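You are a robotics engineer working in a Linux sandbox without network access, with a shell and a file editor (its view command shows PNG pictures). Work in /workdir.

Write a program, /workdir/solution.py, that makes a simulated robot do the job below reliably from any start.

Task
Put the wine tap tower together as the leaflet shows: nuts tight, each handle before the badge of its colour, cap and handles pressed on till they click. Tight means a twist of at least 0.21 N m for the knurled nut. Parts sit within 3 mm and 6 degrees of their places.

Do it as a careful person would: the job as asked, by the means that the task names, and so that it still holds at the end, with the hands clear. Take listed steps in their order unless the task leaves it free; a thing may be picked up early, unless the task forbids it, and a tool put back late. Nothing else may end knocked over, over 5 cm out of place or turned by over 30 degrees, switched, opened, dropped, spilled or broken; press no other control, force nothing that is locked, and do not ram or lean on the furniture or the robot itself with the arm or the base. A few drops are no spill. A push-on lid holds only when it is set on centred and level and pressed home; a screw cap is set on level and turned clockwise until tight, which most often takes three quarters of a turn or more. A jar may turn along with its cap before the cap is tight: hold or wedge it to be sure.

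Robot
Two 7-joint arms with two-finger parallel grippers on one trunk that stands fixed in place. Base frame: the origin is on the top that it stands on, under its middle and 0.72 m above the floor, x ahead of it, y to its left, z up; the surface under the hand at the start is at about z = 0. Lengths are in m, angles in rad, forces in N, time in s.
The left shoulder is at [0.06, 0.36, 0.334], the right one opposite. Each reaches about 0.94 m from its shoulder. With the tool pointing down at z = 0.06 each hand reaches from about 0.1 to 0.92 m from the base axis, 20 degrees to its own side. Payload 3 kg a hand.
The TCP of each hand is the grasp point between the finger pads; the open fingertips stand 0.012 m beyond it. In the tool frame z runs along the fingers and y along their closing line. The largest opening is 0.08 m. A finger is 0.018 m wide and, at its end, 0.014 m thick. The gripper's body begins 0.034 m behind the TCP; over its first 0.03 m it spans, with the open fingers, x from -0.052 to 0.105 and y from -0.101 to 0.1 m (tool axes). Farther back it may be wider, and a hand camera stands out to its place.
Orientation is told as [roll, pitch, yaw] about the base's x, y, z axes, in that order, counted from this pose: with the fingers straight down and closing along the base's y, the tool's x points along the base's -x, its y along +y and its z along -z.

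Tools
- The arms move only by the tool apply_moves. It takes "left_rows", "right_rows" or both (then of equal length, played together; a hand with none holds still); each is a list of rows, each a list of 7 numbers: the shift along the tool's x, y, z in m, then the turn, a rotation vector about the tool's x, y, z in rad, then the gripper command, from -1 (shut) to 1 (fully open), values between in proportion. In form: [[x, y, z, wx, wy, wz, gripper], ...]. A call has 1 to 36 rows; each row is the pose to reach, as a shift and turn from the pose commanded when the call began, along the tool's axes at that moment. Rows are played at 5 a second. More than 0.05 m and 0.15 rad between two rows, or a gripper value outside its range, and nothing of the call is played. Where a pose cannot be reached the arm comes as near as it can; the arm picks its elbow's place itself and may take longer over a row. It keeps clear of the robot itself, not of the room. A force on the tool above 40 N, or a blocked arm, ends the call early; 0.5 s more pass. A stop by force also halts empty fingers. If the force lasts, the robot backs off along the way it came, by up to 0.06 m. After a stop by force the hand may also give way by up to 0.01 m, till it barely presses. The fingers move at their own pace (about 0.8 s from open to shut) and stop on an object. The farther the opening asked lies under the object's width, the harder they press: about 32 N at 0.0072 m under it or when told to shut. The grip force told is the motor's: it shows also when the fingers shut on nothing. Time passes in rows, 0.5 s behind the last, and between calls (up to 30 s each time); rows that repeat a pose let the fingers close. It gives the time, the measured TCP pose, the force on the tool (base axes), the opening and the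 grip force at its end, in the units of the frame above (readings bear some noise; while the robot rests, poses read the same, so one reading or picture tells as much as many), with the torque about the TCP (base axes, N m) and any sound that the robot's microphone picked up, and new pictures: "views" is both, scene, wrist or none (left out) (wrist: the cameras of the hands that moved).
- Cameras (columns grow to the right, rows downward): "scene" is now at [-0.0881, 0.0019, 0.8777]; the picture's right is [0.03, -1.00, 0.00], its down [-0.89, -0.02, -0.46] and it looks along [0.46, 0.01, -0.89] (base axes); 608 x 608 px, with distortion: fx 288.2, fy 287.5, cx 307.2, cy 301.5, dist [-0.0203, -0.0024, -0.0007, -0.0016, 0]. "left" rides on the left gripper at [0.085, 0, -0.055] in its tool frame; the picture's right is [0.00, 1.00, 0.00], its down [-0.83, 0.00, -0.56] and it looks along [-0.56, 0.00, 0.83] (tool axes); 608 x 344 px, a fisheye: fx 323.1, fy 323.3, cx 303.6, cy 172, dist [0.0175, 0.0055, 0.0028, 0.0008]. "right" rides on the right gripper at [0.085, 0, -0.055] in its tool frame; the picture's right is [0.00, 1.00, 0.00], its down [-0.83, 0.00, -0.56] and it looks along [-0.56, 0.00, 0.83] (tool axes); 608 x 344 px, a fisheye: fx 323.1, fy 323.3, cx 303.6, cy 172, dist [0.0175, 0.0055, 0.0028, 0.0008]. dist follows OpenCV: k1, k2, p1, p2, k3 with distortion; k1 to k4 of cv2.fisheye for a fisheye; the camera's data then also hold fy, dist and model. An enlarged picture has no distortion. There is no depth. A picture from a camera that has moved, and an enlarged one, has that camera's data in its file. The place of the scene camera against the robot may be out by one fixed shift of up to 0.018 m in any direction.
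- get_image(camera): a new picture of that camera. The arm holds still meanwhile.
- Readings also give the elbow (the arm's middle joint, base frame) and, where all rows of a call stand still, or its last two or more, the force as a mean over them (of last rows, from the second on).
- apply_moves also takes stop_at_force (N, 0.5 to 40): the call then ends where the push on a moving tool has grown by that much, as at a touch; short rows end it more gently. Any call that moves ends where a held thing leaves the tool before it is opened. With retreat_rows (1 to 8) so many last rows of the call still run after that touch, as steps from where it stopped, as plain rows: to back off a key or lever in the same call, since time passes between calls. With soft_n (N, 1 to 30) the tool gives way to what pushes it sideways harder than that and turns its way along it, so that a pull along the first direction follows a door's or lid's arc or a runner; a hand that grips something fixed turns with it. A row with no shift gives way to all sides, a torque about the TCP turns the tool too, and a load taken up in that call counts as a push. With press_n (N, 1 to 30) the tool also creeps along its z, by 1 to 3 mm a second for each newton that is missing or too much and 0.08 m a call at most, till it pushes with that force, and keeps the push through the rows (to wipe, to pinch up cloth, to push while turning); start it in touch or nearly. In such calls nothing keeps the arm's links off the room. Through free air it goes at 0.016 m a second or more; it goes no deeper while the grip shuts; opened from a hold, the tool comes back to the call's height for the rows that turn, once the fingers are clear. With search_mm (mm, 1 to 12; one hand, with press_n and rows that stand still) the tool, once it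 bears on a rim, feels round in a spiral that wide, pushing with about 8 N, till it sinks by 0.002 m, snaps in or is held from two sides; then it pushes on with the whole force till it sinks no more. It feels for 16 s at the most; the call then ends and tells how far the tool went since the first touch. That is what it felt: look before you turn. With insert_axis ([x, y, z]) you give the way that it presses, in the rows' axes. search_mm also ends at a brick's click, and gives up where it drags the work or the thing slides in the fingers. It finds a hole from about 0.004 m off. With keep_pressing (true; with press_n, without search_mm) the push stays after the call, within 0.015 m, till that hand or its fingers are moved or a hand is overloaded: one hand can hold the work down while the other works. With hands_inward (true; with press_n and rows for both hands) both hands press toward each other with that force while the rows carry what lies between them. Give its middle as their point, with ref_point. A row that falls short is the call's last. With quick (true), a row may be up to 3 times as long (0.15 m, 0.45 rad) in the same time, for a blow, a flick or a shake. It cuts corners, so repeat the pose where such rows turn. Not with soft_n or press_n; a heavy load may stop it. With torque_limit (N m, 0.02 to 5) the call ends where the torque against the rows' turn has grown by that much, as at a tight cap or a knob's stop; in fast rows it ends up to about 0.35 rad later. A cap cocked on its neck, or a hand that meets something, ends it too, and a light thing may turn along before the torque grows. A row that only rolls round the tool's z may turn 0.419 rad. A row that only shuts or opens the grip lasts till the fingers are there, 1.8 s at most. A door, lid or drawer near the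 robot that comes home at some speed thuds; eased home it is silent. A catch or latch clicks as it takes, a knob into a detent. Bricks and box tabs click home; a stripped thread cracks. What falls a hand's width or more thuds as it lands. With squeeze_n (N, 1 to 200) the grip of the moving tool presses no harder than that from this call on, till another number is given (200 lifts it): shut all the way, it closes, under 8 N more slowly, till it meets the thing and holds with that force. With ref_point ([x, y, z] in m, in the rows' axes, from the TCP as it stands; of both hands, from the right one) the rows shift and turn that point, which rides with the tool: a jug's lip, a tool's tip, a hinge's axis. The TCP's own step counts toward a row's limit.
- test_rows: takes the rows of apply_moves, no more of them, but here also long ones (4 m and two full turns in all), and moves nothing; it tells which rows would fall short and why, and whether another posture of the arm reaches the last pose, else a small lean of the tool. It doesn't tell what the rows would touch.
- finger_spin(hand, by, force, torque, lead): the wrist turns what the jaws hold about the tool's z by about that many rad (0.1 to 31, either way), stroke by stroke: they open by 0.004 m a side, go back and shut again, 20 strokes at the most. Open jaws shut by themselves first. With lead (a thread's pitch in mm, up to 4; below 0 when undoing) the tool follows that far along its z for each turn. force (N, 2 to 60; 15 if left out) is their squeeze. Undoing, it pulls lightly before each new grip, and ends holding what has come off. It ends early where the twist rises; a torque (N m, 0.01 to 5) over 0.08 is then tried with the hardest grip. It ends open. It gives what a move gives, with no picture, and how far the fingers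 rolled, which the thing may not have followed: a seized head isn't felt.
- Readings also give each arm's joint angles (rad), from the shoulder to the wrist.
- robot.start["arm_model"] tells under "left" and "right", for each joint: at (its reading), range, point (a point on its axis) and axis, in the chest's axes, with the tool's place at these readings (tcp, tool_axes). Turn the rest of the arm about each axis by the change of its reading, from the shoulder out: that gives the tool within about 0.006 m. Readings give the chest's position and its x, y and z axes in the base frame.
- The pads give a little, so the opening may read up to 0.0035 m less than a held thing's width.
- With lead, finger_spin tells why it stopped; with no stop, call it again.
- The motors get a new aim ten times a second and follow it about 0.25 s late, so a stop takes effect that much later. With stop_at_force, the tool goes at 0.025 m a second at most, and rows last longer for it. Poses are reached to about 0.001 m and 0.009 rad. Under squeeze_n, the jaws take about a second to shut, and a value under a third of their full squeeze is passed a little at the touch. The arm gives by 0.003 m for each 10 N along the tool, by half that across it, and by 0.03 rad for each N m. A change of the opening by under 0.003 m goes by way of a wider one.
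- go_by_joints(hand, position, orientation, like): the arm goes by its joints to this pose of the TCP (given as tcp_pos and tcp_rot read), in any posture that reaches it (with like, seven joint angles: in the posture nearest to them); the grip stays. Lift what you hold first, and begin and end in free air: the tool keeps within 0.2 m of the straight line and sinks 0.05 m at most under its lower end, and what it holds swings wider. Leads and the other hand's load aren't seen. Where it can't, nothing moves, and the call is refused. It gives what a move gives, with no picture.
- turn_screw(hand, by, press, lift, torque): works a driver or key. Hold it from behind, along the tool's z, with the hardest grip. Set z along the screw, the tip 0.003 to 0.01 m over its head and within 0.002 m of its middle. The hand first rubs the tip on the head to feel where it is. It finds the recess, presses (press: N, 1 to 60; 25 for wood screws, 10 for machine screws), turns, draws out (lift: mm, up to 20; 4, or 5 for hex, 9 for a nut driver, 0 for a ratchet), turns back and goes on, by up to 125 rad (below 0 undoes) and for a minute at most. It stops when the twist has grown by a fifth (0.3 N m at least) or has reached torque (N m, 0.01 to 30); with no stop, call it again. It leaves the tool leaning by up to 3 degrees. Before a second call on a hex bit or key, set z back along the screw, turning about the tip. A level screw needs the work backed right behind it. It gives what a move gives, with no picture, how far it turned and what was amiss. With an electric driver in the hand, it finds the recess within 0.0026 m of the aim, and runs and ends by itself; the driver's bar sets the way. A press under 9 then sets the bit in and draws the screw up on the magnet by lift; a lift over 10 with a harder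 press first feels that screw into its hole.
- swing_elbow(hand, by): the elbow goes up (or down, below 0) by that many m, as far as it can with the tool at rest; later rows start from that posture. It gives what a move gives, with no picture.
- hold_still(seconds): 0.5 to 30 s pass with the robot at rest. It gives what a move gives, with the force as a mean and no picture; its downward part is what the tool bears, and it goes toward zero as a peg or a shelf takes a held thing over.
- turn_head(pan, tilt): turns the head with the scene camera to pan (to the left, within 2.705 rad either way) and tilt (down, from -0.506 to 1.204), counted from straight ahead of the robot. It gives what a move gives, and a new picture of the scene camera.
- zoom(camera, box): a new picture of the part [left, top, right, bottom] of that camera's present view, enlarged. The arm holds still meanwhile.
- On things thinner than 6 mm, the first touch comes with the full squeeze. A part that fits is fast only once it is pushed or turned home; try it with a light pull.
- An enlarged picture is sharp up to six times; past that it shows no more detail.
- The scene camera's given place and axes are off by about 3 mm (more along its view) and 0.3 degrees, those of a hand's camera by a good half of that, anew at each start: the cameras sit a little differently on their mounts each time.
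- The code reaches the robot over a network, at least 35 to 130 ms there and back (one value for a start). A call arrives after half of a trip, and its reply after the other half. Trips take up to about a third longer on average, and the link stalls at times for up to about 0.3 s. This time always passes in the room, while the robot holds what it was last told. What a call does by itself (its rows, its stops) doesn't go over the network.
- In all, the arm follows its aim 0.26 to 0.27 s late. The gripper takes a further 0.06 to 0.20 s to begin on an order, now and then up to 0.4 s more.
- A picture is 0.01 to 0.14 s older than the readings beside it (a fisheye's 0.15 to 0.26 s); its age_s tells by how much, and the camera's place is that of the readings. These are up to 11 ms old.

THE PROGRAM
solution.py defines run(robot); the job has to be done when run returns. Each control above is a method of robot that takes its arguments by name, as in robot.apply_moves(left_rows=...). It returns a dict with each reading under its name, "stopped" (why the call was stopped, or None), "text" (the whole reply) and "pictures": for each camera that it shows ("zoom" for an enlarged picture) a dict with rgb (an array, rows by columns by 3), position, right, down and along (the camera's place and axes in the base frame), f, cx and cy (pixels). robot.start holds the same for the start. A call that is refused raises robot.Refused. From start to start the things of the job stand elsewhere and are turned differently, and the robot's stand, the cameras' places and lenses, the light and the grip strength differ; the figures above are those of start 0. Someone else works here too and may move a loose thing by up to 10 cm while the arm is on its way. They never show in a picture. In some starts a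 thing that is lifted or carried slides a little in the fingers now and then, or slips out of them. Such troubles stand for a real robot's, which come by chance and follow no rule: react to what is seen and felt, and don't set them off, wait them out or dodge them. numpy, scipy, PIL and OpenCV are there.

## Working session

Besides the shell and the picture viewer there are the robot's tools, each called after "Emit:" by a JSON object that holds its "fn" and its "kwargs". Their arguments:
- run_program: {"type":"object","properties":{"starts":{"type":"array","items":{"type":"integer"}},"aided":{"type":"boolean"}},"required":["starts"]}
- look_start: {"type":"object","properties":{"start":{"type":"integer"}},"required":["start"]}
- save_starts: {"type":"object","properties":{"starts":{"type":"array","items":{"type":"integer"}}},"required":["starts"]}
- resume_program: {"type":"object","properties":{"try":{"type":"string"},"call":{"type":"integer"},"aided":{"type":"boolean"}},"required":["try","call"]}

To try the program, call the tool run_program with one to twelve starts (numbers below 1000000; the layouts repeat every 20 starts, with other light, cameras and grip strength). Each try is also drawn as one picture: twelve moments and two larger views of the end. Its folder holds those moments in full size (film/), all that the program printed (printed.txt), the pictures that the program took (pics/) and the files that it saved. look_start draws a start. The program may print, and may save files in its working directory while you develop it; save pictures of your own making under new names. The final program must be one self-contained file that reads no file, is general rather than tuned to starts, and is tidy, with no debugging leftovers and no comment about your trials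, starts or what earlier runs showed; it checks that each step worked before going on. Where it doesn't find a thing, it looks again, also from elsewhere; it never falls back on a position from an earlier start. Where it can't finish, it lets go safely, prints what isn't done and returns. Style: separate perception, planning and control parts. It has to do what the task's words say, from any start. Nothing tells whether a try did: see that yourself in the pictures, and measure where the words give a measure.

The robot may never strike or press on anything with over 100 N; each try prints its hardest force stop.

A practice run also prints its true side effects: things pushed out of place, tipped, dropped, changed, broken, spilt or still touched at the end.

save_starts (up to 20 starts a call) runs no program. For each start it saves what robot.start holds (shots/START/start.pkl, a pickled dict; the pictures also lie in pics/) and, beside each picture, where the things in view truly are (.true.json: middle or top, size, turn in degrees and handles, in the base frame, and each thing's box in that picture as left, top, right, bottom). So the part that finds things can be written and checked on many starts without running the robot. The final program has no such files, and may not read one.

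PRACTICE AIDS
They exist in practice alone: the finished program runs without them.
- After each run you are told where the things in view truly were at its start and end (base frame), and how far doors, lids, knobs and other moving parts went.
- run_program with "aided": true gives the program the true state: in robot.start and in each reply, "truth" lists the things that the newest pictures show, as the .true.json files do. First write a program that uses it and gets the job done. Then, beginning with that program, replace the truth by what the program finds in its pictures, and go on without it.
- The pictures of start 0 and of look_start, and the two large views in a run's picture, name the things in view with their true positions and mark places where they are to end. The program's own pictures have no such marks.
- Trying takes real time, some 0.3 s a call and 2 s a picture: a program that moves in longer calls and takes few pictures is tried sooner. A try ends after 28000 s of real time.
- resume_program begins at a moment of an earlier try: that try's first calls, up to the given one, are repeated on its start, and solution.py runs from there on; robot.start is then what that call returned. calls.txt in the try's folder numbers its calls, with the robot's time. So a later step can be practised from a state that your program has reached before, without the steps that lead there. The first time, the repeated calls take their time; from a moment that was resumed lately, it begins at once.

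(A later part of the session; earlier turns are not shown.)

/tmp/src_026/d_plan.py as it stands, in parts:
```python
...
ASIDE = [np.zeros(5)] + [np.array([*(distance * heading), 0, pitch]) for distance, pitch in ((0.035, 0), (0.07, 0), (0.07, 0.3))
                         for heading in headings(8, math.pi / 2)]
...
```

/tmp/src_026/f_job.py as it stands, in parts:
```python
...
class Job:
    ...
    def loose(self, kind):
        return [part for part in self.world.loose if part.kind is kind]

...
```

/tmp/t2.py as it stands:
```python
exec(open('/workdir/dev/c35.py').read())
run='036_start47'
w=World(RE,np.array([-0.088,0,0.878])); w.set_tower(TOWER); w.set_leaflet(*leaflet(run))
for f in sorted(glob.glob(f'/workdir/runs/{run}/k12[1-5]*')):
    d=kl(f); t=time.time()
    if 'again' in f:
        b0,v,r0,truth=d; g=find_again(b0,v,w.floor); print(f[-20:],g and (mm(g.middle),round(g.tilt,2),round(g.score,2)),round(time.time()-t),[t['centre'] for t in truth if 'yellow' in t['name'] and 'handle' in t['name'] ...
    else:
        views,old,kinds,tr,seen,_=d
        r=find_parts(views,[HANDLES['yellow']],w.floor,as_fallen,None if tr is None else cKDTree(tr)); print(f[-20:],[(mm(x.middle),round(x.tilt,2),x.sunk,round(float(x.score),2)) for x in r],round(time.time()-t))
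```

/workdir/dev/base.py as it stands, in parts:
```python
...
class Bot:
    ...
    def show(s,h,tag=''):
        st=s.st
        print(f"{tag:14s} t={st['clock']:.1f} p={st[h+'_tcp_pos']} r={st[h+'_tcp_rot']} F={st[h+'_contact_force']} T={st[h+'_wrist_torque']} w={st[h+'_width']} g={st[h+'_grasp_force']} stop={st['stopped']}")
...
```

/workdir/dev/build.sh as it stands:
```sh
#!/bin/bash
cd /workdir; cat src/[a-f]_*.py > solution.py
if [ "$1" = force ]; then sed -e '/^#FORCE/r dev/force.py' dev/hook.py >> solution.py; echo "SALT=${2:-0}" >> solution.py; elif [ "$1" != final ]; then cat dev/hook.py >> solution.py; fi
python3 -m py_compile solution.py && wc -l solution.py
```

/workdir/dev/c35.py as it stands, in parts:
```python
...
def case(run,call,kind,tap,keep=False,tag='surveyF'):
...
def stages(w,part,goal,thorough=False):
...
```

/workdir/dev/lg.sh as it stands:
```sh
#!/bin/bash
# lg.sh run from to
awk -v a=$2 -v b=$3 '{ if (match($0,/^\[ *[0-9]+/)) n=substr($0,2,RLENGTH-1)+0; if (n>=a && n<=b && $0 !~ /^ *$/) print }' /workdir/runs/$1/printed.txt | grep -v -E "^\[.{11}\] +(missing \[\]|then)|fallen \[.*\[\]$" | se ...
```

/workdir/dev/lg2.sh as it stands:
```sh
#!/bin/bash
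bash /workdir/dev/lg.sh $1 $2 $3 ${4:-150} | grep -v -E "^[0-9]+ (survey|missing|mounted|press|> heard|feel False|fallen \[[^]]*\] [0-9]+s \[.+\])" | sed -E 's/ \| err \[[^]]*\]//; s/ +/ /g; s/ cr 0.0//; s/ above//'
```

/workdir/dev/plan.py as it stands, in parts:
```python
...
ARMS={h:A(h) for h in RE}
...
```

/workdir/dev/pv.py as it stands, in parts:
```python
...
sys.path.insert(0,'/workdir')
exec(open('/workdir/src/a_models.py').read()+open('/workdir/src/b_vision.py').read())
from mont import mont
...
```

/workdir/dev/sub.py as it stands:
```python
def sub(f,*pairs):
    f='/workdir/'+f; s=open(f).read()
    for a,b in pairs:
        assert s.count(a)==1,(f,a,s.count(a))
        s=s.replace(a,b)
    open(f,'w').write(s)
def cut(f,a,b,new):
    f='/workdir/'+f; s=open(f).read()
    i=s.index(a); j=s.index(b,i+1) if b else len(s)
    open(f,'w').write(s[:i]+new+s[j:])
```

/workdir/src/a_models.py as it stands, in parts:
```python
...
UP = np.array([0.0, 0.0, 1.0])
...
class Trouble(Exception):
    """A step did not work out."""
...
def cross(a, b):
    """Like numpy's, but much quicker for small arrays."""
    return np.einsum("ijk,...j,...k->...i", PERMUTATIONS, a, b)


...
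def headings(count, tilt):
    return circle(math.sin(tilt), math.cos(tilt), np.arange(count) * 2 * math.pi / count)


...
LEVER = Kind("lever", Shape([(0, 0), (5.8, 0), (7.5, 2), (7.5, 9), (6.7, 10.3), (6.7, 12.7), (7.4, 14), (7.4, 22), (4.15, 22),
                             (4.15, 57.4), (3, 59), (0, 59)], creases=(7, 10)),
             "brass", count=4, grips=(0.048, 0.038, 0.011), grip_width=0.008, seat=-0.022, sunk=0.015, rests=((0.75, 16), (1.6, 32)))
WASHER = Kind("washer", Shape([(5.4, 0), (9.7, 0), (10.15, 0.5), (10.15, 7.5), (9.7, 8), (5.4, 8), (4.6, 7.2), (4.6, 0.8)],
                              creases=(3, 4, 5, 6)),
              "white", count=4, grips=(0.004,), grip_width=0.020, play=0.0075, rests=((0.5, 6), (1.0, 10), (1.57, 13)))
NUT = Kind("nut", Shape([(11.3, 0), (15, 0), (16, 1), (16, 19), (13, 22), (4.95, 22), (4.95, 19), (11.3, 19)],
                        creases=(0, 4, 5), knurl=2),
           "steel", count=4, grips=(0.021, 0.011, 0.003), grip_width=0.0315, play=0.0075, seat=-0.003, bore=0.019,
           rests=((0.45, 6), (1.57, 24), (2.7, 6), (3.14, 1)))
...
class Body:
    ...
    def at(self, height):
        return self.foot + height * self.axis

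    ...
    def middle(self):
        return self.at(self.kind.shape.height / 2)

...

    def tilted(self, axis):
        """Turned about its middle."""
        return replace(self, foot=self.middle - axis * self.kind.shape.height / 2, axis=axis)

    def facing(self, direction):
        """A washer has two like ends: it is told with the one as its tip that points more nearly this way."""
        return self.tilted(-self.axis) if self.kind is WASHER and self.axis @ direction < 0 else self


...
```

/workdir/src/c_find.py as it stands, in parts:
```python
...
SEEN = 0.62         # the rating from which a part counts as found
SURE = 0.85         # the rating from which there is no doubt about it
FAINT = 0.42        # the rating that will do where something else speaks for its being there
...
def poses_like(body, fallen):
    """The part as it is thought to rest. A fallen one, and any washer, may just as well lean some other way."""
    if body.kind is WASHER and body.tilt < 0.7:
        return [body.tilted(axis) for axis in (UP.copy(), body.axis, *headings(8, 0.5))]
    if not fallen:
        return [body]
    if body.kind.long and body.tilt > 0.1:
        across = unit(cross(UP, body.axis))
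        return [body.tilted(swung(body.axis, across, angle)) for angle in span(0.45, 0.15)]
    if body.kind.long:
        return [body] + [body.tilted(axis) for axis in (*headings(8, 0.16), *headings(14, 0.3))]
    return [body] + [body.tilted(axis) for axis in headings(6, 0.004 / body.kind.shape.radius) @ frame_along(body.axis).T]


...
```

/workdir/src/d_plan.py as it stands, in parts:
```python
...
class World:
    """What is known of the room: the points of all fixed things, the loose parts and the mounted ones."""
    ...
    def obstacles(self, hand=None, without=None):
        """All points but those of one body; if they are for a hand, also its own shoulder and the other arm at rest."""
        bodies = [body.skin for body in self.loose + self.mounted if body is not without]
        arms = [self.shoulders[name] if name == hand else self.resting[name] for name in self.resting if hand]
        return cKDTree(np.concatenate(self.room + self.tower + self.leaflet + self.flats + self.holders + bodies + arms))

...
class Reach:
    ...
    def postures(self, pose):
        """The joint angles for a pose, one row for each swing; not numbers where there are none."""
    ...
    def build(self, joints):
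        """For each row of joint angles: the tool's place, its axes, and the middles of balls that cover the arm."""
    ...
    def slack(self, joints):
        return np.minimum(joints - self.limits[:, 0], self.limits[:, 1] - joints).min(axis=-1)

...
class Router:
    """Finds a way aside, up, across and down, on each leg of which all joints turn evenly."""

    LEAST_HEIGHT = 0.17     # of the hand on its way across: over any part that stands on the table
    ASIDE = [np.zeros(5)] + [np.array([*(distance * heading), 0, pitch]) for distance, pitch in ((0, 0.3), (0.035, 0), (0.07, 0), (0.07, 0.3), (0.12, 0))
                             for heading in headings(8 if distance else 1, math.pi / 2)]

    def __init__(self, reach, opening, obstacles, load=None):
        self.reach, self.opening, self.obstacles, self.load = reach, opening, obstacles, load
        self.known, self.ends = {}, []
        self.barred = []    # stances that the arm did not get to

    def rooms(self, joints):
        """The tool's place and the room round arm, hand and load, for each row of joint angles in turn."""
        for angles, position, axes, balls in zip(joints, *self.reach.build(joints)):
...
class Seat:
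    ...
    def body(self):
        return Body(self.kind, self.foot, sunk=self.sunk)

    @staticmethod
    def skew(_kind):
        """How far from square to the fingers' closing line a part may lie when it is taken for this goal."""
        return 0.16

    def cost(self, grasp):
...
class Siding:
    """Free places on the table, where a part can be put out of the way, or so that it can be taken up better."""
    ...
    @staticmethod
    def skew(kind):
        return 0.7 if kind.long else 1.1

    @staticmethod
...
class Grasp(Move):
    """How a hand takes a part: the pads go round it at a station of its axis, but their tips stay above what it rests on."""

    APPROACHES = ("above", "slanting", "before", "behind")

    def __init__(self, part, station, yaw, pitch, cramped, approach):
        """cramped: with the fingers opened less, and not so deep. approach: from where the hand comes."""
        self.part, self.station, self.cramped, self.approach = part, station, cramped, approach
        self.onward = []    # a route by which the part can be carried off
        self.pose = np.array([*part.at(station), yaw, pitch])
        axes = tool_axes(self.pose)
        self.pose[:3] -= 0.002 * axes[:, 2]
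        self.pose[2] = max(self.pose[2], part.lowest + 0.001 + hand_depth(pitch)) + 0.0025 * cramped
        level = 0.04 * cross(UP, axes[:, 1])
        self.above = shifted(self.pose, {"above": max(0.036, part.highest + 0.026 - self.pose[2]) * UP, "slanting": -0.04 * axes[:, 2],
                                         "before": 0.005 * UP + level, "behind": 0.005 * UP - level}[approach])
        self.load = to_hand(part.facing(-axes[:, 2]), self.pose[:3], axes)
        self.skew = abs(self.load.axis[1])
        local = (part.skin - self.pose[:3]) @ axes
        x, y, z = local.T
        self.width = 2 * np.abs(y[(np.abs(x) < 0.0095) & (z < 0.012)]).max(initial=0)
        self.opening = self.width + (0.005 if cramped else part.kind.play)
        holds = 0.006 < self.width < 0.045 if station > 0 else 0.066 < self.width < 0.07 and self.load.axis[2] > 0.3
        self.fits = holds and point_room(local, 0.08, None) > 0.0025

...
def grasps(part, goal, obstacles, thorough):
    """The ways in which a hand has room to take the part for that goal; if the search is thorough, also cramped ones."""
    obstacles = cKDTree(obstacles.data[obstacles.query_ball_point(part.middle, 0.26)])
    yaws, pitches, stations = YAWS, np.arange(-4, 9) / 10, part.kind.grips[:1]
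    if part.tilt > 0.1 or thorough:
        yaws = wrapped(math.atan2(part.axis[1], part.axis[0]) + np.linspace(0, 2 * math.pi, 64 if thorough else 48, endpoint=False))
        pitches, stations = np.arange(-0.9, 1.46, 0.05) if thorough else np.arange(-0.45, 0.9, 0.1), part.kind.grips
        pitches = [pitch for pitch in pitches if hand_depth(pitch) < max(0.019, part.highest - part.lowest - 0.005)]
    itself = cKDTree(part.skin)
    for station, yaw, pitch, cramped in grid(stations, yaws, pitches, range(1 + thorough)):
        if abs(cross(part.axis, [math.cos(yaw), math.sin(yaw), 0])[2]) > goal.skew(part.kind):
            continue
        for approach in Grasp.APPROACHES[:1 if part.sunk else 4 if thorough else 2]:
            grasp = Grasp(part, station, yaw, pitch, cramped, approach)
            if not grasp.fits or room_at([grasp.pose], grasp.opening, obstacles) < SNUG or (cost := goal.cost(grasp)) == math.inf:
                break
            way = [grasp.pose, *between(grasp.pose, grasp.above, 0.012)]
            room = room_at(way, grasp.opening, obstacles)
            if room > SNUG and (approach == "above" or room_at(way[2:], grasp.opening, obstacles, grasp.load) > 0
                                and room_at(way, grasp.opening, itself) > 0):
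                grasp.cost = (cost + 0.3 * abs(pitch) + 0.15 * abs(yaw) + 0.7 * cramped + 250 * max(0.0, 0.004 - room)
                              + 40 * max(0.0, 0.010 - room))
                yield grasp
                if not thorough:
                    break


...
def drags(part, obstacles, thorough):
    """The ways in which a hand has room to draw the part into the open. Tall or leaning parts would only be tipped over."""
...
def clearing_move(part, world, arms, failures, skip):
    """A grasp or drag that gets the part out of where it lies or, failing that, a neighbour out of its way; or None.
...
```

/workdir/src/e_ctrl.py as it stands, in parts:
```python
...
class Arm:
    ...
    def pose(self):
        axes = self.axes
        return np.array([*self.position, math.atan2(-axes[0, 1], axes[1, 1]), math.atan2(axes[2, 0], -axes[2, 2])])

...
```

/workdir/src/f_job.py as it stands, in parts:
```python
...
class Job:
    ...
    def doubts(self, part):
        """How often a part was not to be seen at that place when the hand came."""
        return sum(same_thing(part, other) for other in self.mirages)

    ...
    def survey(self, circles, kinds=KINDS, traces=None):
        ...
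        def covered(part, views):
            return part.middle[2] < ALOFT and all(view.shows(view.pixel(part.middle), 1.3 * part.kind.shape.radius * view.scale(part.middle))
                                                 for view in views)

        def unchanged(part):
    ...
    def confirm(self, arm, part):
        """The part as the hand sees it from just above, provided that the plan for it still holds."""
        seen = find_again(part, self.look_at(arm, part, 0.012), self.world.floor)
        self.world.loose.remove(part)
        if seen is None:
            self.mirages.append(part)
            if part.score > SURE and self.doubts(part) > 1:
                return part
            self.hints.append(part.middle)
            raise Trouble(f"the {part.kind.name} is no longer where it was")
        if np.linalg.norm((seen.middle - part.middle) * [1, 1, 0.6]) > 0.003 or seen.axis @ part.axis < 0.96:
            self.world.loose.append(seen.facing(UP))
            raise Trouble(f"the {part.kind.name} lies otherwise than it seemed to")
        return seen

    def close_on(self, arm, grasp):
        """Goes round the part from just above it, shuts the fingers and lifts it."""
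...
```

```bash
cd /workdir && export OMP_NUM_THREADS=1 OPENBLAS_NUM_THREADS=1 && python3 - <<'E'
exec(open('dev/sub.py').read())
sub('src/c_find.py',
('''        return [body] + [body.tilted(axis) for axis in (*headings(8, 0.16), *headings(14, 0.3))]
''','''        return [body] + [body.tilted(axis, 0.85) for axis in (*headings(8, 0.16), *headings(14, 0.3))]
'''))
sub('src/a_models.py',
('''    def tilted(self, axis):
        """Turned about its middle."""
        return replace(self, foot=self.middle - axis * self.kind.shape.height / 2, axis=axis)
''','''    def tilted(self, axis, pivot=0.5):
        """Turned about the point at that share of its height."""
        height = pivot * self.kind.shape.height
        return replace(self, foot=self.at(height) - height * axis, axis=axis)
'''))
E
python3 /tmp/t2.py
```

```text
rt47/k1210_again.pkl ([333.3, -194.1, 49.8], 0.28, 0.87) 1 [[0.334, -0.193, 0.049]]
/k1221_surveyF37.pkl [([333.3, -193.1, 47.7], 0.3, 0.01, 1.0)] 3
/k1227_surveyF38.pkl [([333.2, -193.1, 49.7], 0.3, 0.01, 1.03)] 4
rt47/k1233_again.pkl ([333.6, -193.6, 48.5], 0.29, 0.83) 1 [[0.334, -0.193, 0.049]]
/k1245_surveyF39.pkl [([334.7, -193.4, 49.3], 0.24, 0.01, 0.9)] 3
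/k1251_surveyF40.pkl [([333.3, -193.0, 49.6], 0.3, 0.01, 1.02)] 4
/k1259_surveyF41.pkl [] 2
```

```bash
cd /workdir && export OMP_NUM_THREADS=1 OPENBLAS_NUM_THREADS=1 && cat > /tmp/t3.py <<'E'
exec(open('/workdir/dev/c35.py').read())
for run,call,kind in (('036_start40',1037,NUT),('036_start42',729,WASHER)):
    w,part,seat=case(run,call,kind,2); print(run,mm(part.middle),part.tilt)
    stages(w,part,Siding(w,part.middle),True)
E
python3 /tmp/t3.py | cut -c1-260; bash dev/lg2.sh 036_start45 1276 1330 | grep -v reach_any | cut -c1-150 | head -20; bash dev/lg.sh 036_start45 1276 1330 | grep survey | head; ls runs/036_start45 | grep -E "^d1(2[89]|3[0-3])"
```

```text
036_start40 [362.2, 63.4, 25.5] 0.19198488819787485
  grasps 0 kin 0 stance 0 ways 15
  drags 1 kin 2 stance 0 ways 15
    yaw [3.1] pitch 1.10..1.10
036_start42 [348.5, 45.0, 16.0] 0.0
  grasps 0 kin 0 stance 0 ways 11
  drags 13 kin 26 stance 0 ways 11
    yaw [-3.1, -3.0, -2.9, 3.0, 3.1] pitch 0.90..0.95
1276 FORCED red handle [ 0.34 -0.19 0.31]
 the red handle slipped out of the fingers
1307 + red handle [344.8 -42.2 22.1] tilt 88.7 sc 0.71 tt 86
1307 choose Seat red handle None 0.1s
1307 choose Siding red handle None 0.4s
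1307 choose thorough Siding red handle None 1.8s
1307 drag red handle None 0.1s
1307 drag thorough red handle None 0.1s
1327 + red handle [344.5 -42.5 22.7] tilt 88.0 sc 0.79 tt 86
1327 choose Seat red handle None 0.1s
1327 choose Siding red handle None 0.3s
1327 choose thorough Siding red handle None 1.7s
1327 drag red handle None 0.1s
1327 drag thorough red handle None 0.1s
1294 survey [([348.4 -41.5] 0.09) ([323.3 -255.2] 0.11)]
1321 survey [([344.8 -42.2] 0.08)]
d1282_mounted.jpg
d1285_mounted.jpg
d1288_mounted.jpg
d1291_mounted.jpg
d1307_surveyF19.jpg
d1307_surveyF20.jpg
d1309_mounted.jpg
d1312_mounted.jpg
d1315_mounted.jpg
d1318_mounted.jpg
d1327_surveyF21.jpg
d1329_mounted.jpg
d1332_mounted.jpg
d1335_mounted.jpg
d1338_mounted.jpg
```

```bash
cd /workdir && export OMP_NUM_THREADS=1 OPENBLAS_NUM_THREADS=1 && cat > /tmp/t3.py <<'E'
exec(open('/workdir/dev/c35.py').read())
for run,call,kind in (('036_start42',729,WASHER),):
    w,part,seat=case(run,call,kind,2); print(run,mm(part.middle),part.tilt)
    ds=list(drags(part,w.obstacles(without=part),True))
    for d in ds[::2]:
        for h in ARMS:
            R=ARMS[h].reach; ob=w.obstacles(h); out=[]
            for way in (d.way[:2],d.way):
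                P=np.array([R.postures(p) for p in way]); sl=R.slack(P).min(axis=0); P=P[:,sl>0.04]
                g=np.array([ob.query(R.build(j)[2])[0]-R.RADII for j in P]).min(axis=0); i=g.min(axis=1).argmax(); k=g[i].argmin()
                b=R.build(P[-1])[2][i,k]
                out.append(f'room {g[i].min()*1000:.0f} ball {k} at {b.round(2)} near {ob.data[ob.query(b)[1]].round(2)}')
            print(h,d.pose.round(2),mm((d.end-d.pose)[:2]),*out)
E
python3 /tmp/t3.py | cut -c1-260
```

```text
036_start42 [348.5, 45.0, 16.0] 0.0
left [ 0.34  0.04  0.03 -3.06  0.95] [-50.0, 0.0] room 5 ball 9 at [0.14 0.03 0.18] near [0.09 0.02 0.18] room -41 ball 9 at [0.09 0.03 0.18] near [0.09 0.03 0.18]
right [ 0.34  0.04  0.03 -3.06  0.95] [-50.0, 0.0] room 5 ball 9 at [0.14 0.03 0.18] near [0.09 0.02 0.18] room -41 ball 9 at [0.09 0.03 0.18] near [0.09 0.03 0.18]
left [ 0.34  0.04  0.03 -2.98  0.95] [-50.0, 0.0] room 4 ball 9 at [0.15 0.01 0.18] near [0.09 0.   0.18] room -42 ball 9 at [0.1  0.01 0.18] near [0.09 0.02 0.18]
right [ 0.34  0.04  0.03 -2.98  0.95] [-50.0, 0.0] room 4 ball 9 at [0.15 0.01 0.18] near [0.09 0.   0.18] room -42 ball 9 at [0.1  0.01 0.18] near [0.09 0.02 0.18]
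left [ 0.34  0.06  0.03 -2.91  0.95] [-50.0, 0.0] room 4 ball 9 at [0.15 0.01 0.18] near [0.09 0.   0.18] room -43 ball 9 at [0.1  0.01 0.18] near [0.09 0.   0.18]
right [ 0.34  0.06  0.03 -2.91  0.95] [-50.0, 0.0] room 4 ball 9 at [0.15 0.01 0.18] near [0.09 0.   0.18] room -43 ball 9 at [0.1  0.01 0.18] near [0.09 0.   0.18]
left [0.35 0.06 0.03 2.98 0.95] [-50.0, 0.0] room 16 ball 10 at [0.23 0.08 0.12] near [0.29 0.09 0.13] room -10 ball 9 at [0.1  0.09 0.18] near [0.07 0.06 0.18]
right [0.35 0.06 0.03 2.98 0.95] [-50.0, 0.0] room 16 ball 10 at [0.23 0.08 0.12] near [0.29 0.09 0.13] room -10 ball 9 at [0.1  0.09 0.18] near [0.07 0.06 0.18]
left [0.34 0.06 0.03 3.06 0.95] [-50.0, 0.0] room 20 ball 10 at [0.23 0.07 0.12] near [0.29 0.09 0.13] room -22 ball 9 at [0.09 0.07 0.18] near [0.07 0.06 0.18]
right [0.34 0.06 0.03 3.06 0.95] [-50.0, 0.0] room 20 ball 10 at [0.23 0.07 0.12] near [0.29 0.09 0.13] room -22 ball 9 at [0.09 0.07 0.18] near [0.07 0.06 0.18]
left [0.34 0.06 0.03 3.14 0.9 ] [-100.0, 0.0] room 20 ball 10 at [0.23 0.06 0.13] near [0.29 0.09 0.13] room -43 ball 8 at [0.08 0.06 0.16] near [0.08 0.05 0.16]
right [0.34 0.06 0.03 3.14 0.9 ] [-100.0, 0.0] room 20 ball 10 at [0.23 0.06 0.13] near [0.29 0.09 0.13] room -43 ball 8 at [0.08 0.06 0.16] near [0.08 0.05 0.16]
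left [0.34 0.06 0.03 3.14 0.95] [-50.0, 0.0] room 12 ball 9 at [0.14 0.06 0.18] near [0.09 0.03 0.18] room -33 ball 9 at [0.09 0.06 0.18] near [0.08 0.05 0.18]
right [0.34 0.06 0.03 3.14 0.95] [-50.0, 0.0] room 12 ball 9 at [0.14 0.06 0.18] near [0.09 0.03 0.18] room -33 ball 9 at [0.09 0.06 0.18] near [0.08 0.05 0.18]
```

```bash
cd /workdir && bash dev/lg.sh 036_start43 1095 1140 170 | grep -E "again|\+ nut"; python3 - <<'E'
import cv2,numpy as np
fs=['d1103_again','d1115_again','d1127_again','d1140_again']
ims=[cv2.resize(cv2.imread(f'/workdir/runs/036_start43/{f}.jpg'),(400,400)) for f in fs]
cv2.imwrite('/tmp/m.png',np.vstack([np.hstack(ims[:2]),np.hstack(ims[2:])]))
E
```

```text
1095 + nut [355.0 -121.0 36.1] tilt 75.5 sc 0.56 | err [-29.0 -109.0 21.1] tt 90
1103 again nut [356.8 -128.4 38.9] tilt 89.2 sc 0.67 | err [-27.2 -116.4 23.9] tt 90 moved [1.8 -7.4 2.8]
1115 again nut [358.6 -124.5 36.4] tilt 87.6 sc 0.68 | err [-25.4 -112.5 21.4] tt 90 moved [1.9 4.0 -2.4]
1127 again nut [359.3 -121.7 31.6] tilt 89.4 sc 0.71 | err [-24.7 -109.7 16.6] tt 90 moved [0.7 2.7 -4.8]
1140 again nut [357.8 -125.8 32.0] tilt 87.5 sc 0.69 | err [-26.2 -113.8 17.0] tt 90 moved [-1.5 -4.1 0.3]
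```

View /tmp/m.png

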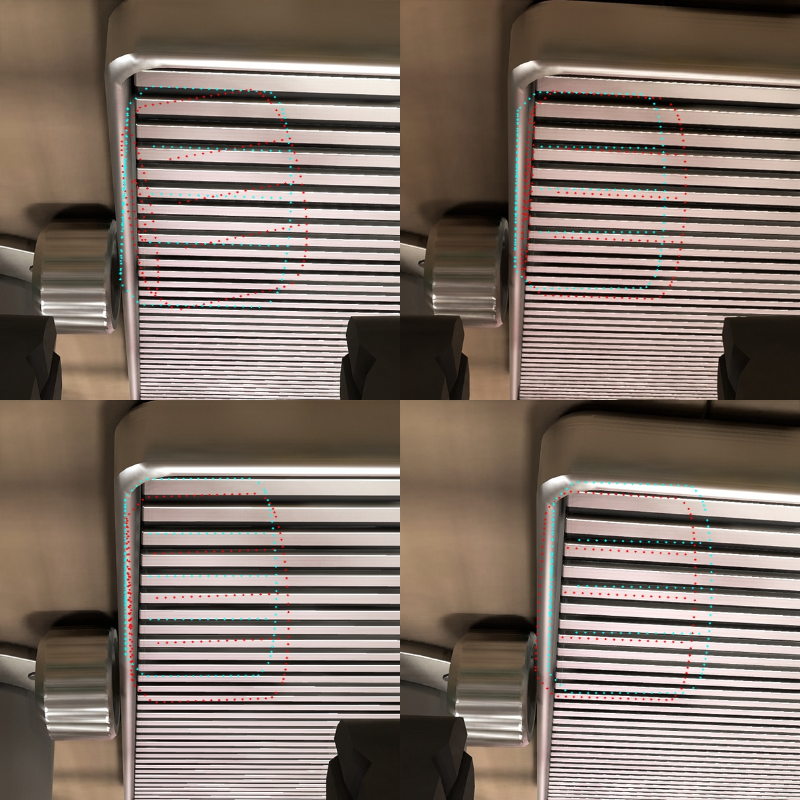

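```bash
cd /workdir && python3 - <<'E'
exec(open('dev/sub.py').read())
cut('src/f_job.py','''        self.world.loose.remove(part)
        if seen is None:''','''        return seen

    def close_on''','''        self.world.loose.remove(part)
        if seen is not None and np.linalg.norm((seen.middle - part.middle) * [1, 1, 0.6]) < 0.003 and seen.axis @ part.axis > 0.96:
            return seen
        if seen is None or seen.score < CLEAR:
            self.mirages.append(part)
        if seen is not None and (seen.score > CLEAR or self.doubts(part) < 2):
            self.world.loose.append(seen.facing(UP))
            raise Trouble(f"the {part.kind.name} lies otherwise than it seemed to")
        if part.score < SURE or self.doubts(part) < 2:
            self.hints.append(part.middle)
            raise Trouble(f"the {part.kind.name} is no longer where it was")
''')
sub('src/f_job.py',('''        return seen

    def close_on''','''        return part

    def close_on'''))
sub('src/c_find.py',('''SURE = 0.85 ''','''CLEAR = 0.75        # the rating from which it is unlikely to be a mere pattern
SURE = 0.85 '''))
E
bash dev/lg.sh 036_start42 863 930 | grep -v reach_any | cut -c1-150 | head -14; echo; bash dev/lg2.sh 036_start14 127 466 | grep -v -E "reach_any|choose|inhand" | cut -c1-150 | head -60
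```

```text
863 FORCED green handle [ 0.32 -0.3   0.11]
  the green handle slipped out of the fingers
870 survey [([267.5 -583.6] 0.1) ([321.8 -309.4] 0.11) ([228.0 -430.2] 0.08)]
889 missing ['lever' 'green handle'] 25s
889 survey [([583.6 50.3] 0.17)]
897 missing ['lever' 'green handle'] 26s
897 survey [([583.7 -199.7] 0.17)]
904 missing ['lever' 'green handle'] 26s
904 survey [([583.5 300.3] 0.17)]
905 missing ['lever' 'green handle'] 0s
905 survey [([583.8 -429.7] 0.17)]
911 missing ['lever' 'green handle'] 41s
911 survey [([583.4 530.3] 0.17)]
912 missing ['lever' 'green handle'] 0s

127 FORCED lever [0.4 0.18 0.31]
 the lever slipped out of the fingers
153 perched ['lever'] 11s []
159 again lever [343.4 396.3 37.9] tilt 0.0 sc 0.89 tt 0 moved [-0.1 0.4 1.8]
167 > stopped (left hand): the held thing left the tool
 the lever slipped out of the fingers
197 + lever [398.6 317.1 7.8] tilt 89.0 sc 0.86 tt 90
197 drag lever left [ 0.404 0.336 0.029 0. -0.2 ] op 0.000 by [-10.4 38.6] cost 0.98 2.1s
 the lever is moved to a free place first
202 feel True tcp [404.4 335.4 32.4] foot None F [0.7 -0.1 0.4] w 0.0
203 wiped [-0.0 0.2 -2.5] [-0.3 -0.9 2.3]
226 + lever [399.1 344.0 7.3] tilt 89.1 sc 0.85 tt 90
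232 drag lever left [ 0.405 0.362 0.028 0. -0.2 ] op 0.000 by [-10.0 17.3] cost 1.27 1.8s
 the lever is moved to a free place first
236 feel True tcp [404.9 362.5 32.1] foot None F [-0.6 -0.3 -0.4] w 0.0
237 wiped [-0.3 -0.4 -2.0] [-0.3 -0.7 5.0]
260 + lever [399.6 349.5 6.4] tilt 88.7 sc 0.87 tt 90
266 drag lever left [0.384 0.413 0.028 0.157 0.1 ] op 0.080 by [-10.0 17.3] cost 1.50 1.6s
 the lever is moved to a free place first
272 feel True tcp [383.7 413.3 27.5] foot None F [0.5 0.0 1.1] w 0.08
273 wiped [1.6 -0.8 -2.8] [5.3 -2.6 1.4]
274 > stopped in row 3 (left hand): the force on the tool passed its limit at 40 N (the readings are from after the stop)
274 feel True tcp [375.1 430.4 27.6] foot None F [0.0 0.2 -1.0] w 0.08
301 + lever [397.1 357.0 7.5] tilt 88.5 sc 0.87 tt 90
307 drag lever left [ 0.403 0.399 0.03 0. -0.2 ] op 0.033 by [-5.0 8.7] cost 1.02 1.6s
 the lever is moved to a free place first
311 feel True tcp [403.1 399.0 28.3] foot None F [-0.5 -0.8 0.0] w 0.0329
312 wiped [-0.2 -0.3 -2.0] [0.1 -0.8 2.7]
335 + lever [396.3 364.2 7.1] tilt 88.8 sc 0.86 tt 90
341 + lever [342.8 448.2 35.4] tilt 0.0 sc 0.99 tt 0
341 drag lever left [ 0.402 0.383 0.026 0. -0.2 ] op 0.000 by [-7.5 13.0] cost 0.98 1.6s
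 the lever is moved to a free place first
346 feel True tcp [402.0 383.3 28.5] foot None F [-0.1 0.4 0.7] w 0.0
347 wiped [-0.0 -0.3 1.7] [-0.3 -0.6 3.1]
370 + lever [390.5 376.3 8.1] tilt 89.0 sc 0.85 tt 90
376 drag lever None 0.1s
376 drag thorough lever None 0.1s
 the lever is moved to a free place first
382 again lever [343.5 448.3 38.1] tilt 0.0 sc 0.92 tt 0 moved [0.1 0.8 1.0]
395 feel True tcp [570.9 -245.2 26.7] foot [544.4 -281.8 5.6] F [-0.2 0.0 0.5] w 0.0079
428 + lever [564.3 -256.2 5.6] tilt 87.3 sc 0.75 tt 90
443 again lever [562.6 -255.9 7.4] tilt 89.2 sc 0.88 tt 90 moved [-1.2 0.2 1.5]
462 feel True tcp [327.6 176.7 231.2] foot [333.5 182.7 181.7] F [0.7 0.2 -0.2] w 0.0074
466 RESULT ok lever 1 forced 645
```

```bash
cd /workdir && export OMP_NUM_THREADS=1 OPENBLAS_NUM_THREADS=1 && ls runs/036_start14 | grep -E "^d0(197|370)|way" | tr '\n' ' '; grep leaflet runs/036_start14/printed.txt; ls runs/036_start42 | grep -E "^d0889"; cat > /tmp/t3.py <<'E'
exec(open('/workdir/dev/c35.py').read())
for run,call,kind in (('036_start14',197,LEVER),):
    w,part,seat=case(run,call,kind,0); print(run,mm(part.middle),part.axis)
    stages(w,part,Siding(w,part.middle),True)
import glob
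fs=sorted(glob.glob('/workdir/runs/036_start14/d0197*'))[:1]+sorted(glob.glob('/workdir/runs/036_start14/d0370*'))[:1]+sorted(glob.glob('/workdir/runs/036_start42/d0889*'))[:1]
cv2.imwrite('/tmp/m.png',np.hstack([cv2.resize(cv2.imread(f),(450,450)) for f in fs]))
E
python3 /tmp/t3.py | cut -c1-260
```

```text
d0197_surveyF6.jpg d0197_surveyF7.jpg d0370_surveyF17.jpg k0197_way.pkl k0232_way.pkl k0266_way.pkl k0307_way.pkl k0341_way.pkl k0376_way.pkl k0618_way.pkl k0713_way.pkl k0772_way.pkl k0798_way.pkl k0987_way.pkl k1019_way.pkl k1385_way.pkl [   5    4.8] leaflet [414.0, 474.0, 0.0] -0.03 1s
[  54   66.9] leaflet [414.0, 476.0, 0.0] -0.03 1s
d0889_surveyF36.jpg
d0889_surveyF37.jpg
d0889_surveyF38.jpg
036_start14 [398.6, 317.1, 7.8] [ 0.0535 -0.9984  0.0173]
  grasps 0 kin 0 stance 0 ways 1
  drags 65 kin 120 stance 92 ways 1
    yaw [-0.4, -0.3, -0.2, -0.1, 0.0, 0.1, 0.2] pitch -0.25..0.10
    l [0. 0.] op 0.080 by [-10.0, -17.3] c 0.7 j [0.  0.2 0.  2.9 0.  0.  0. ] route 2 147 3.2
    l [-0.08 -0.2 ] op 0.009 by [-10.0, -17.3] c 0.6 j [ 0.1  0.3 -0.   2.9  0.  -0.3  0. ] route 3 424 5.1
    l [0. 0.] op 0.033 by [-10.0, -17.3] c 0.1 j [0.  0.2 0.  2.9 0.  0.  0. ] route 2 66 5.1
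    r [-0.16  0.  ] op 0.000 by [-10.0, -17.3] c 0.3 j [ 1.4  1.2 -0.5  1.   0.6  1.   1.1] route 2 128 5.1
```

View /tmp/m.png

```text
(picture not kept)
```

```bash
cd /workdir && diff -r src_036 src | grep -c '^[<>]' && sed -n '/def confirm/,/def close_on/p' src/f_job.py && cat dev/std.py | head -30
```

```text
69
    def confirm(self, arm, part):
        """The part as the hand sees it from just above, provided that the plan for it still holds."""
        seen = find_again(part, self.look_at(arm, part, 0.012), self.world.floor)
        self.world.loose.remove(part)
        if seen is not None and np.linalg.norm((seen.middle - part.middle) * [1, 1, 0.6]) < 0.003 and seen.axis @ part.axis > 0.96:
            return seen
        if seen is None or seen.score < CLEAR:
            self.mirages.append(part)
        if seen is not None and (seen.score > CLEAR or self.doubts(part) < 2):
            self.world.loose.append(seen.facing(UP))
            raise Trouble(f"the {part.kind.name} lies otherwise than it seemed to")
        if part.score < SURE or self.doubts(part) < 2:
            self.hints.append(part.middle)
            raise Trouble(f"the {part.kind.name} is no longer where it was")
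        return part

    def close_on(self, arm, grasp):
import sys; sys.argv=['x','lib']
exec(open('/workdir/dev/why.py').read())
def std(n):
    w=World(RE,np.array([-0.088,0,0.878])); w.set_tower(TOWER); w.set_leaflet(*LF[n])
    first=next(x for x in S if x['id'].split('.')[0]==str(n))['before']
    w.loose=[true_body(t) for t in first if kind_of(t['name'])]+[Body(CAP,np.array([0.402,-0.25,0.009]),sunk=CAP.sunk,score=1)]; w.add_holders(TOWER); out=[]
    for k,i in [(CAP,0),(LEVER,0),(WASHER,0),(NUT,0)]+[(k,i) for k in (LEVER,WASHER,NUT) for i in (1,2,3)]+[(HANDLES[c],i) for i,c in enumerate(COLOURS)]:
        t=time.process_time(); seat=seat_for(w,k,i); w.mounted=w.mounted[:5]; g=choose_grasp(w.parts(k),seat,w,ARMS,[])
        out.append(f'{k.name[:3]} {show(g).replace("skew 0.00 ","").replace("above ","")} {time.process_time()-t:.0f}s')
        if g: w.loose.remove(g.part)
    return out
with Pool(2) as P:
    for a,b in zip(*P.map(std,[0,5])): print(a,'|',b)
```

```bash
cd /workdir && export OMP_NUM_THREADS=1 OPENBLAS_NUM_THREADS=1 && python3 - <<'E'
exec(open('dev/sub.py').read())
sub('src/d_plan.py',
('''    def skew(_kind):
        """How far from square to the fingers' closing line a part may lie when it is taken for this goal."""
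        return 0.16
''','''    def allows(_kind, skew):
        """Whether a part may lie so far from square to the fingers' closing line when it is taken for this goal."""
        return skew < 0.16
'''),
('''    def skew(kind):
        return 0.7 if kind.long else 1.1
''','''    def allows(kind, skew):
        return not kind.long or skew < 0.7 or skew > Grasp.ENDWISE
'''),
('''    APPROACHES = ("above", "slanting", "before", "behind")
''','''    APPROACHES = ("above", "slanting", "before", "behind")
    ENDWISE = 0.996     # the skew from which the pads meet the two ends of a part
'''),
('''        holds = 0.006 < self.width < 0.045 if station > 0 else''','''        widest = 0.062 if self.skew > 0.99 else 0.045
        holds = 0.006 < self.width < widest if station > 0 else'''),
('''        if abs(cross(part.axis, [math.cos(yaw), math.sin(yaw), 0])[2]) > goal.skew(part.kind):
            continue
''','''        skew = abs(cross(part.axis, [math.cos(yaw), math.sin(yaw), 0])[2])
        if not goal.allows(part.kind, skew):
            continue
        if part.kind.long and skew > Grasp.ENDWISE:
            station = part.kind.shape.height / 2
'''))
sub('src/d_plan.py',('ENDWISE = 0.996 ','ENDWISE = 0.993 '),('self.skew > 0.99 else','self.skew > self.ENDWISE else'))
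E
cat > /tmp/t3.py <<'E'
exec(open('/workdir/dev/c35.py').read())
def world_of(f):
    loose,mounted,(tw,lf,ho,fl,be),name,pose,joints,op,wd,load,trail,parts,truth=kl(f)
    w=World(RE,np.array([-0.088,0,0.878])); w.tower,w.leaflet,w.holders,w.flats,w.berths=tw,lf,ho,fl,be; w.loose,w.mounted=loose,mounted
    return w,[min(loose,key=lambda o:np.linalg.norm(o.middle-p.middle)) for p in parts]
def one(f):
    w,parts=world_of(f); p=parts[0]
    if p.kind is not LEVER: return None
    t=time.time(); m=clearing_move(p,w,ARMS,[],0)
    return f'{f[18:-8]} {mm(p.middle)} t{p.tilt:.1f} {type(m).__name__} {m and m.part is p} {m and show(m)} {time.time()-t:.0f}s'
with Pool(2) as P:
    for r in P.imap(one,sorted(glob.glob('/workdir/runs/036_*/k*_way.pkl'))):
        if r: print(r)
E
timeout 500 python3 /tmp/t3.py | cut -c1-170
```

```text
start14/k0197 [398.6, 317.1, 7.8] t1.6 Grasp True l st 30 [-0.04 -0.2 ] lean -1.60 skew 1.00 w 60 slanting c 2.4 7s
start14/k0232 [398.9, 344.0, 7.7] t1.5 Grasp True l st 30 [-0.07 -0.2 ] lean -1.43 skew 0.99 w 60 above c 2.9 3s
start14/k0266 [399.4, 349.5, 7.8] t1.5 Grasp True l st 30 [ 0.03 -0.25] lean -0.25 skew 1.00 w 59 above c 3.2 2s
start14/k0307 [396.8, 357.0, 8.9] t1.5 Grasp True l st 30 [ 0.02 -0.15] lean -0.15 skew 1.00 w 59 above c 2.9 1s
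start14/k0341 [395.9, 364.3, 5.9] t1.5 Grasp True l st 30 [ 0.02 -0.2 ] lean -0.20 skew 1.00 w 59 above cramped c 3.4 3s
start14/k0376 [390.4, 376.3, 7.3] t1.5 Grasp True l st 30 [ 0.02 -0.05] lean -0.05 skew 1.00 w 59 above c 3.0 1s
start14/k0618 [390.4, 376.3, 7.3] t1.5 Grasp True l st 30 [ 0.02 -0.15] lean -0.15 skew 1.00 w 59 above c 2.6 1s
start14/k0713 [390.4, 376.3, 7.3] t1.5 Grasp True l st 30 [ 0.02 -0.15] lean -0.15 skew 1.00 w 59 above c 2.6 1s
start14/k0772 [390.4, 376.3, 7.3] t1.5 Grasp True l st 30 [ 0.02 -0.15] lean -0.15 skew 1.00 w 59 above c 2.6 1s
start14/k0798 [390.2, 376.3, 8.7] t1.6 Grasp True l st 30 [ 0.02 -0.15] lean -0.15 skew 1.00 w 59 above c 2.1 1s
start14/k0987 [390.2, 376.3, 7.5] t1.5 Grasp True l st 30 [ 0.02 -0.15] lean -0.15 skew 1.00 w 59 above c 2.4 1s
start14/k1019 [390.3, 376.3, 7.6] t1.6 Grasp True l st 30 [ 0.02 -0.15] lean -0.15 skew 1.00 w 59 above c 2.3 1s
start16/k0287 [397.7, 377.7, 6.2] t1.6 Grasp True l st 38 [-0.1  -0.05] lean -1.70 skew 0.50 w 20 above c 2.6 1s
start40/k0369 [452.9, 251.6, 8.3] t1.6 Grasp True l st 48 [2.46 0.85] lean 2.40 skew 0.61 w 18 above c 3.3 5s
start40/k0491 [563.6, -257.2, 7.6] t1.6 Grasp True r st 11 [-1.2   0.05] lean 1.60 skew 0.00 w 15 above c 2.0 2s
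start41/k0142 [391.9, 374.8, 7.3] t1.6 Grasp True l st 48 [ 0.24 -0.05] lean -1.72 skew 0.63 w 24 above c 3.3 2s
start41/k0420 [230.7, 96.8, 21.3] t1.7 Grasp True l st 38 [ 0.24 -0.15] lean -1.87 skew 0.00 w 8 above c 1.7 3s
start41/k0461 [146.7, 137.1, 7.6] t1.6 Grasp True r st 30 [-0.01  0.35] lean 0.35 skew 1.00 w 59 above c 2.6 3s
start41/k0553 [350.1, 256.2, 7.4] t1.7 Drag True r [-1.57 -0.  ] op 0.080 by [-50.0, 0.0] c 1.8 10s
start41/k0591 [318.0, 253.9, 7.9] t1.5 Grasp True r st 38 [-0.01 -0.5 ] lean 1.04 skew 0.00 w 8 slanting c 3.5 6s
start41/k0620 [318.2, 253.9, 6.7] t1.6 Grasp True r st 38 [-0.  -0.5] lean 1.07 skew 0.00 w 8 slanting cramped c 3.6 6s
start41/k0658 [318.0, 253.1, 6.2] t1.6 Grasp True r st 48 [ 0.13 -0.5 ] lean 1.15 skew 0.10 w 6 slanting cramped c 4.0 4s
start41/k0691 [297.7, 248.2, 7.7] t1.6 Grasp True l st 30 [-1.59 -0.05] lean -0.05 skew 1.00 w 59 above c 2.2 13s
start41/k0729 [203.8, 246.6, 7.1] t1.7 Grasp True r st 38 [-0.02  0.05] lean 1.71 skew 0.00 w 8 above c 2.2 3s
start41/k0742 [203.8, 246.6, 7.1] t1.7 Grasp True r st 38 [-0.02  0.05] lean 1.71 skew 0.00 w 8 above c 2.2 2s
start42/k0149 [406.6, 374.3, 6.0] t1.7 Grasp True l st 38 [-0.15  0.05] lean 1.72 skew 0.38 w 16 above c 2.7 1s
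start43/k0422 [324.7, 323.4, 22.8] t2.0 Grasp True r st 11 [0.71 0.  ] lean 2.01 skew 0.00 w 15 above cramped c 4.8 5s
start45/k0343 [507.2, 369.4, 7.3] t1.6 Grasp True l st 30 [-0.16 -0.25] lean -0.25 skew 1.00 w 59 above c 2.6 1s
start45/k0374 [482.8, 334.9, 7.3] t1.6 Grasp True l st 30 [-0.18 -0.25] lean -0.25 skew 1.00 w 59 above c 2.4 1s
start47/k0525 [403.5, 315.4, 6.4] t1.5 Grasp True l st 38 [-0.1  -0.25] lean -1.78 skew 0.00 w 8 slanting c 2.2 2s
start53/k0553 [240.4, -31.1, 16.8] t1.5 Grasp True l st 48 [-3.11  0.55] lean 2.06 skew 0.00 w 8 above c 4.0 1s
start53/k0649 [394.2, 339.2, 6.9] t1.7 Grasp True l st 38 [0.32 0.05] lean -1.62 skew 0.50 w 20 above c 2.4 1s
start53/k0687 [394.7, 400.3, 8.0] t1.6 Grasp True l st 38 [ 0.46 -0.05] lean -1.69 skew 0.26 w 14 above c 2.2 2s
start8/k0344 [431.4, 364.5, 7.8] t1.6 Grasp True l st 38 [-0.01 -0.05] lean -1.62 skew 0.00 w 8 above c 1.5 1s
```

```bash
cd /workdir && export OMP_NUM_THREADS=1 OPENBLAS_NUM_THREADS=1 && timeout 500 python3 dev/std.py | cut -c1-150; bash dev/build.sh final; cat > dev/unused.py <<'E'
import ast,re,collections,builtins
s=open('/workdir/solution.py').read(); t=ast.parse(s)
use=collections.Counter()
for n in ast.walk(t):
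    if isinstance(n,ast.Name) and isinstance(n.ctx,ast.Load): use[n.id]+=1
    if isinstance(n,ast.Attribute) and isinstance(n.ctx,ast.Load): use[n.attr]+=1
defs=set()
for n in ast.walk(t):
    if isinstance(n,(ast.FunctionDef,ast.ClassDef)): defs.add(n.name)
    if isinstance(n,ast.Name) and isinstance(n.ctx,ast.Store): defs.add(n.id)
    if isinstance(n,ast.Attribute) and isinstance(n.ctx,ast.Store): defs.add(n.attr)
    if isinstance(n,ast.alias): defs.add(n.asname or n.name)
    if isinstance(n,ast.arg): defs.add(n.arg)
    if isinstance(n,ast.ExceptHandler) and n.name: defs.add(n.name)
print('unused',sorted(d for d in defs if not use[d]))
print('undefined',sorted({n.id for n in ast.walk(t) if isinstance(n,ast.Name)}-defs-set(dir(builtins))))
for f in ast.walk(t):
    if isinstance(f,ast.FunctionDef):
        st={n.id for n in ast.walk(f) if isinstance(n,ast.Name) and isinstance(n.ctx,ast.Store)}|{a.arg for a in f.args.args}
        ld={n.id for n in ast.walk(f) if isinstance(n,ast.Name) and isinstance(n.ctx,ast.Load)}
        if u:=[x for x in st-ld if x!='self' and not x.startswith('_')]: print(f.name,u)
print('long',[i+1 for i,l in enumerate(s.splitlines()) if len(l)>150])
E
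python3 dev/unused.py
```

```text
cap r st 35 [0.  0.2] lean 0.20 w 24 c 1.1 1s | cap r st 35 [0.  0.2] lean 0.20 w 24 c 1.1 1s
lev l st 48 [0.  0.3] lean 0.30 w 8 c 1.0 4s | lev l st 48 [0.  0.3] lean 0.30 w 8 c 1.0 4s
was l st 4 [0.4 0.6] lean 0.60 w 20 c 1.5 2s | was l st 4 [0.4 0.6] lean 0.60 w 20 c 1.5 2s
nut l st 21 [ 0.  -0.3] lean -0.30 w 32 c 2.2 1s | nut l st 21 [0.4 0.1] lean 0.10 w 32 c 2.6 2s
lev l st 48 [0.  0.3] lean 0.30 w 8 c 1.1 2s | lev l st 48 [0.  0.3] lean 0.30 w 8 c 1.1 2s
lev l st 48 [0.  0.2] lean 0.20 w 8 c 1.1 1s | lev l st 48 [0.  0.2] lean 0.20 w 8 c 1.1 2s
lev l st 48 [-1.   0.1] lean 0.10 w 8 c 1.2 1s | lev l st 48 [-1.   0.1] lean 0.10 w 8 c 1.2 1s
was l st 4 [0.  0.5] lean 0.50 w 20 c 1.5 1s | was l st 4 [0.  0.4] lean 0.40 w 20 c 1.3 1s
was l st 4 [0.6 0.6] lean 0.60 w 20 c 2.1 1s | was l st 4 [0.  0.4] lean 0.40 w 20 c 1.5 1s
was l st 4 [-0.4  0.5] lean 0.50 w 20 c 1.8 1s | was r st 4 [ 1.7  -0.35] lean 0.14 w 20 c 2.5 1s
nut l st 21 [-3.   0.3] lean 0.30 w 32 c 3.0 1s | nut l st 21 [ 0.  -0.2] lean -0.20 w 32 c 1.9 1s
nut l st 21 [-0.2 -0.2] lean -0.20 w 32 c 2.3 1s | nut l st 21 [0. 0.] lean 0.00 w 32 c 2.0 1s
nut l st 21 [-2.8  0.1] lean 0.10 w 32 c 2.9 1s | nut l st 21 [2.8 0.2] lean 0.20 w 32 c 2.5 1s
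gre r st 65 [0.8 0.3] lean 0.30 w 25 c 1.4 1s | gre r st 65 [0.8 0.3] lean 0.30 w 25 c 1.4 1s
yel r st 65 [0.8 0.1] lean 0.10 w 25 c 1.2 1s | yel r st 65 [0.8 0.1] lean 0.10 w 25 c 1.2 1s
pin r st 65 [0.  0.4] lean 0.40 w 25 c 1.3 1s | pin r st 65 [0.  0.4] lean 0.40 w 25 c 1.3 1s
red r st 65 [0.4 0.3] lean 0.30 w 25 c 1.0 1s | red r st 65 [0.4 0.3] lean 0.30 w 25 c 1.0 1s
2401 solution.py
unused ['_', '_eye', '_kind']
undefined []
long [1246]
```

```bash
cd /workdir && sed -n 1246p solution.py && python3 - <<'E'
exec(open('dev/sub.py').read())
sub('src/d_plan.py',('''    ASIDE = [np.zeros(5)] + [np.array([*(distance * heading), 0, pitch]) for distance, pitch in ((0, 0.3), (0.035, 0), (0.07, 0), (0.07, 0.3), (0.12, 0))
''','''    ASIDE = [np.zeros(5)] + [np.array([*(distance * heading), 0, pitch])
                             for distance, pitch in ((0, 0.3), (0.035, 0), (0.07, 0), (0.07, 0.3), (0.12, 0))
'''))
E
bash dev/build.sh
```

```text
    ASIDE = [np.zeros(5)] + [np.array([*(distance * heading), 0, pitch]) for distance, pitch in ((0, 0.3), (0.035, 0), (0.07, 0), (0.07, 0.3), (0.12, 0))
2522 solution.py
```

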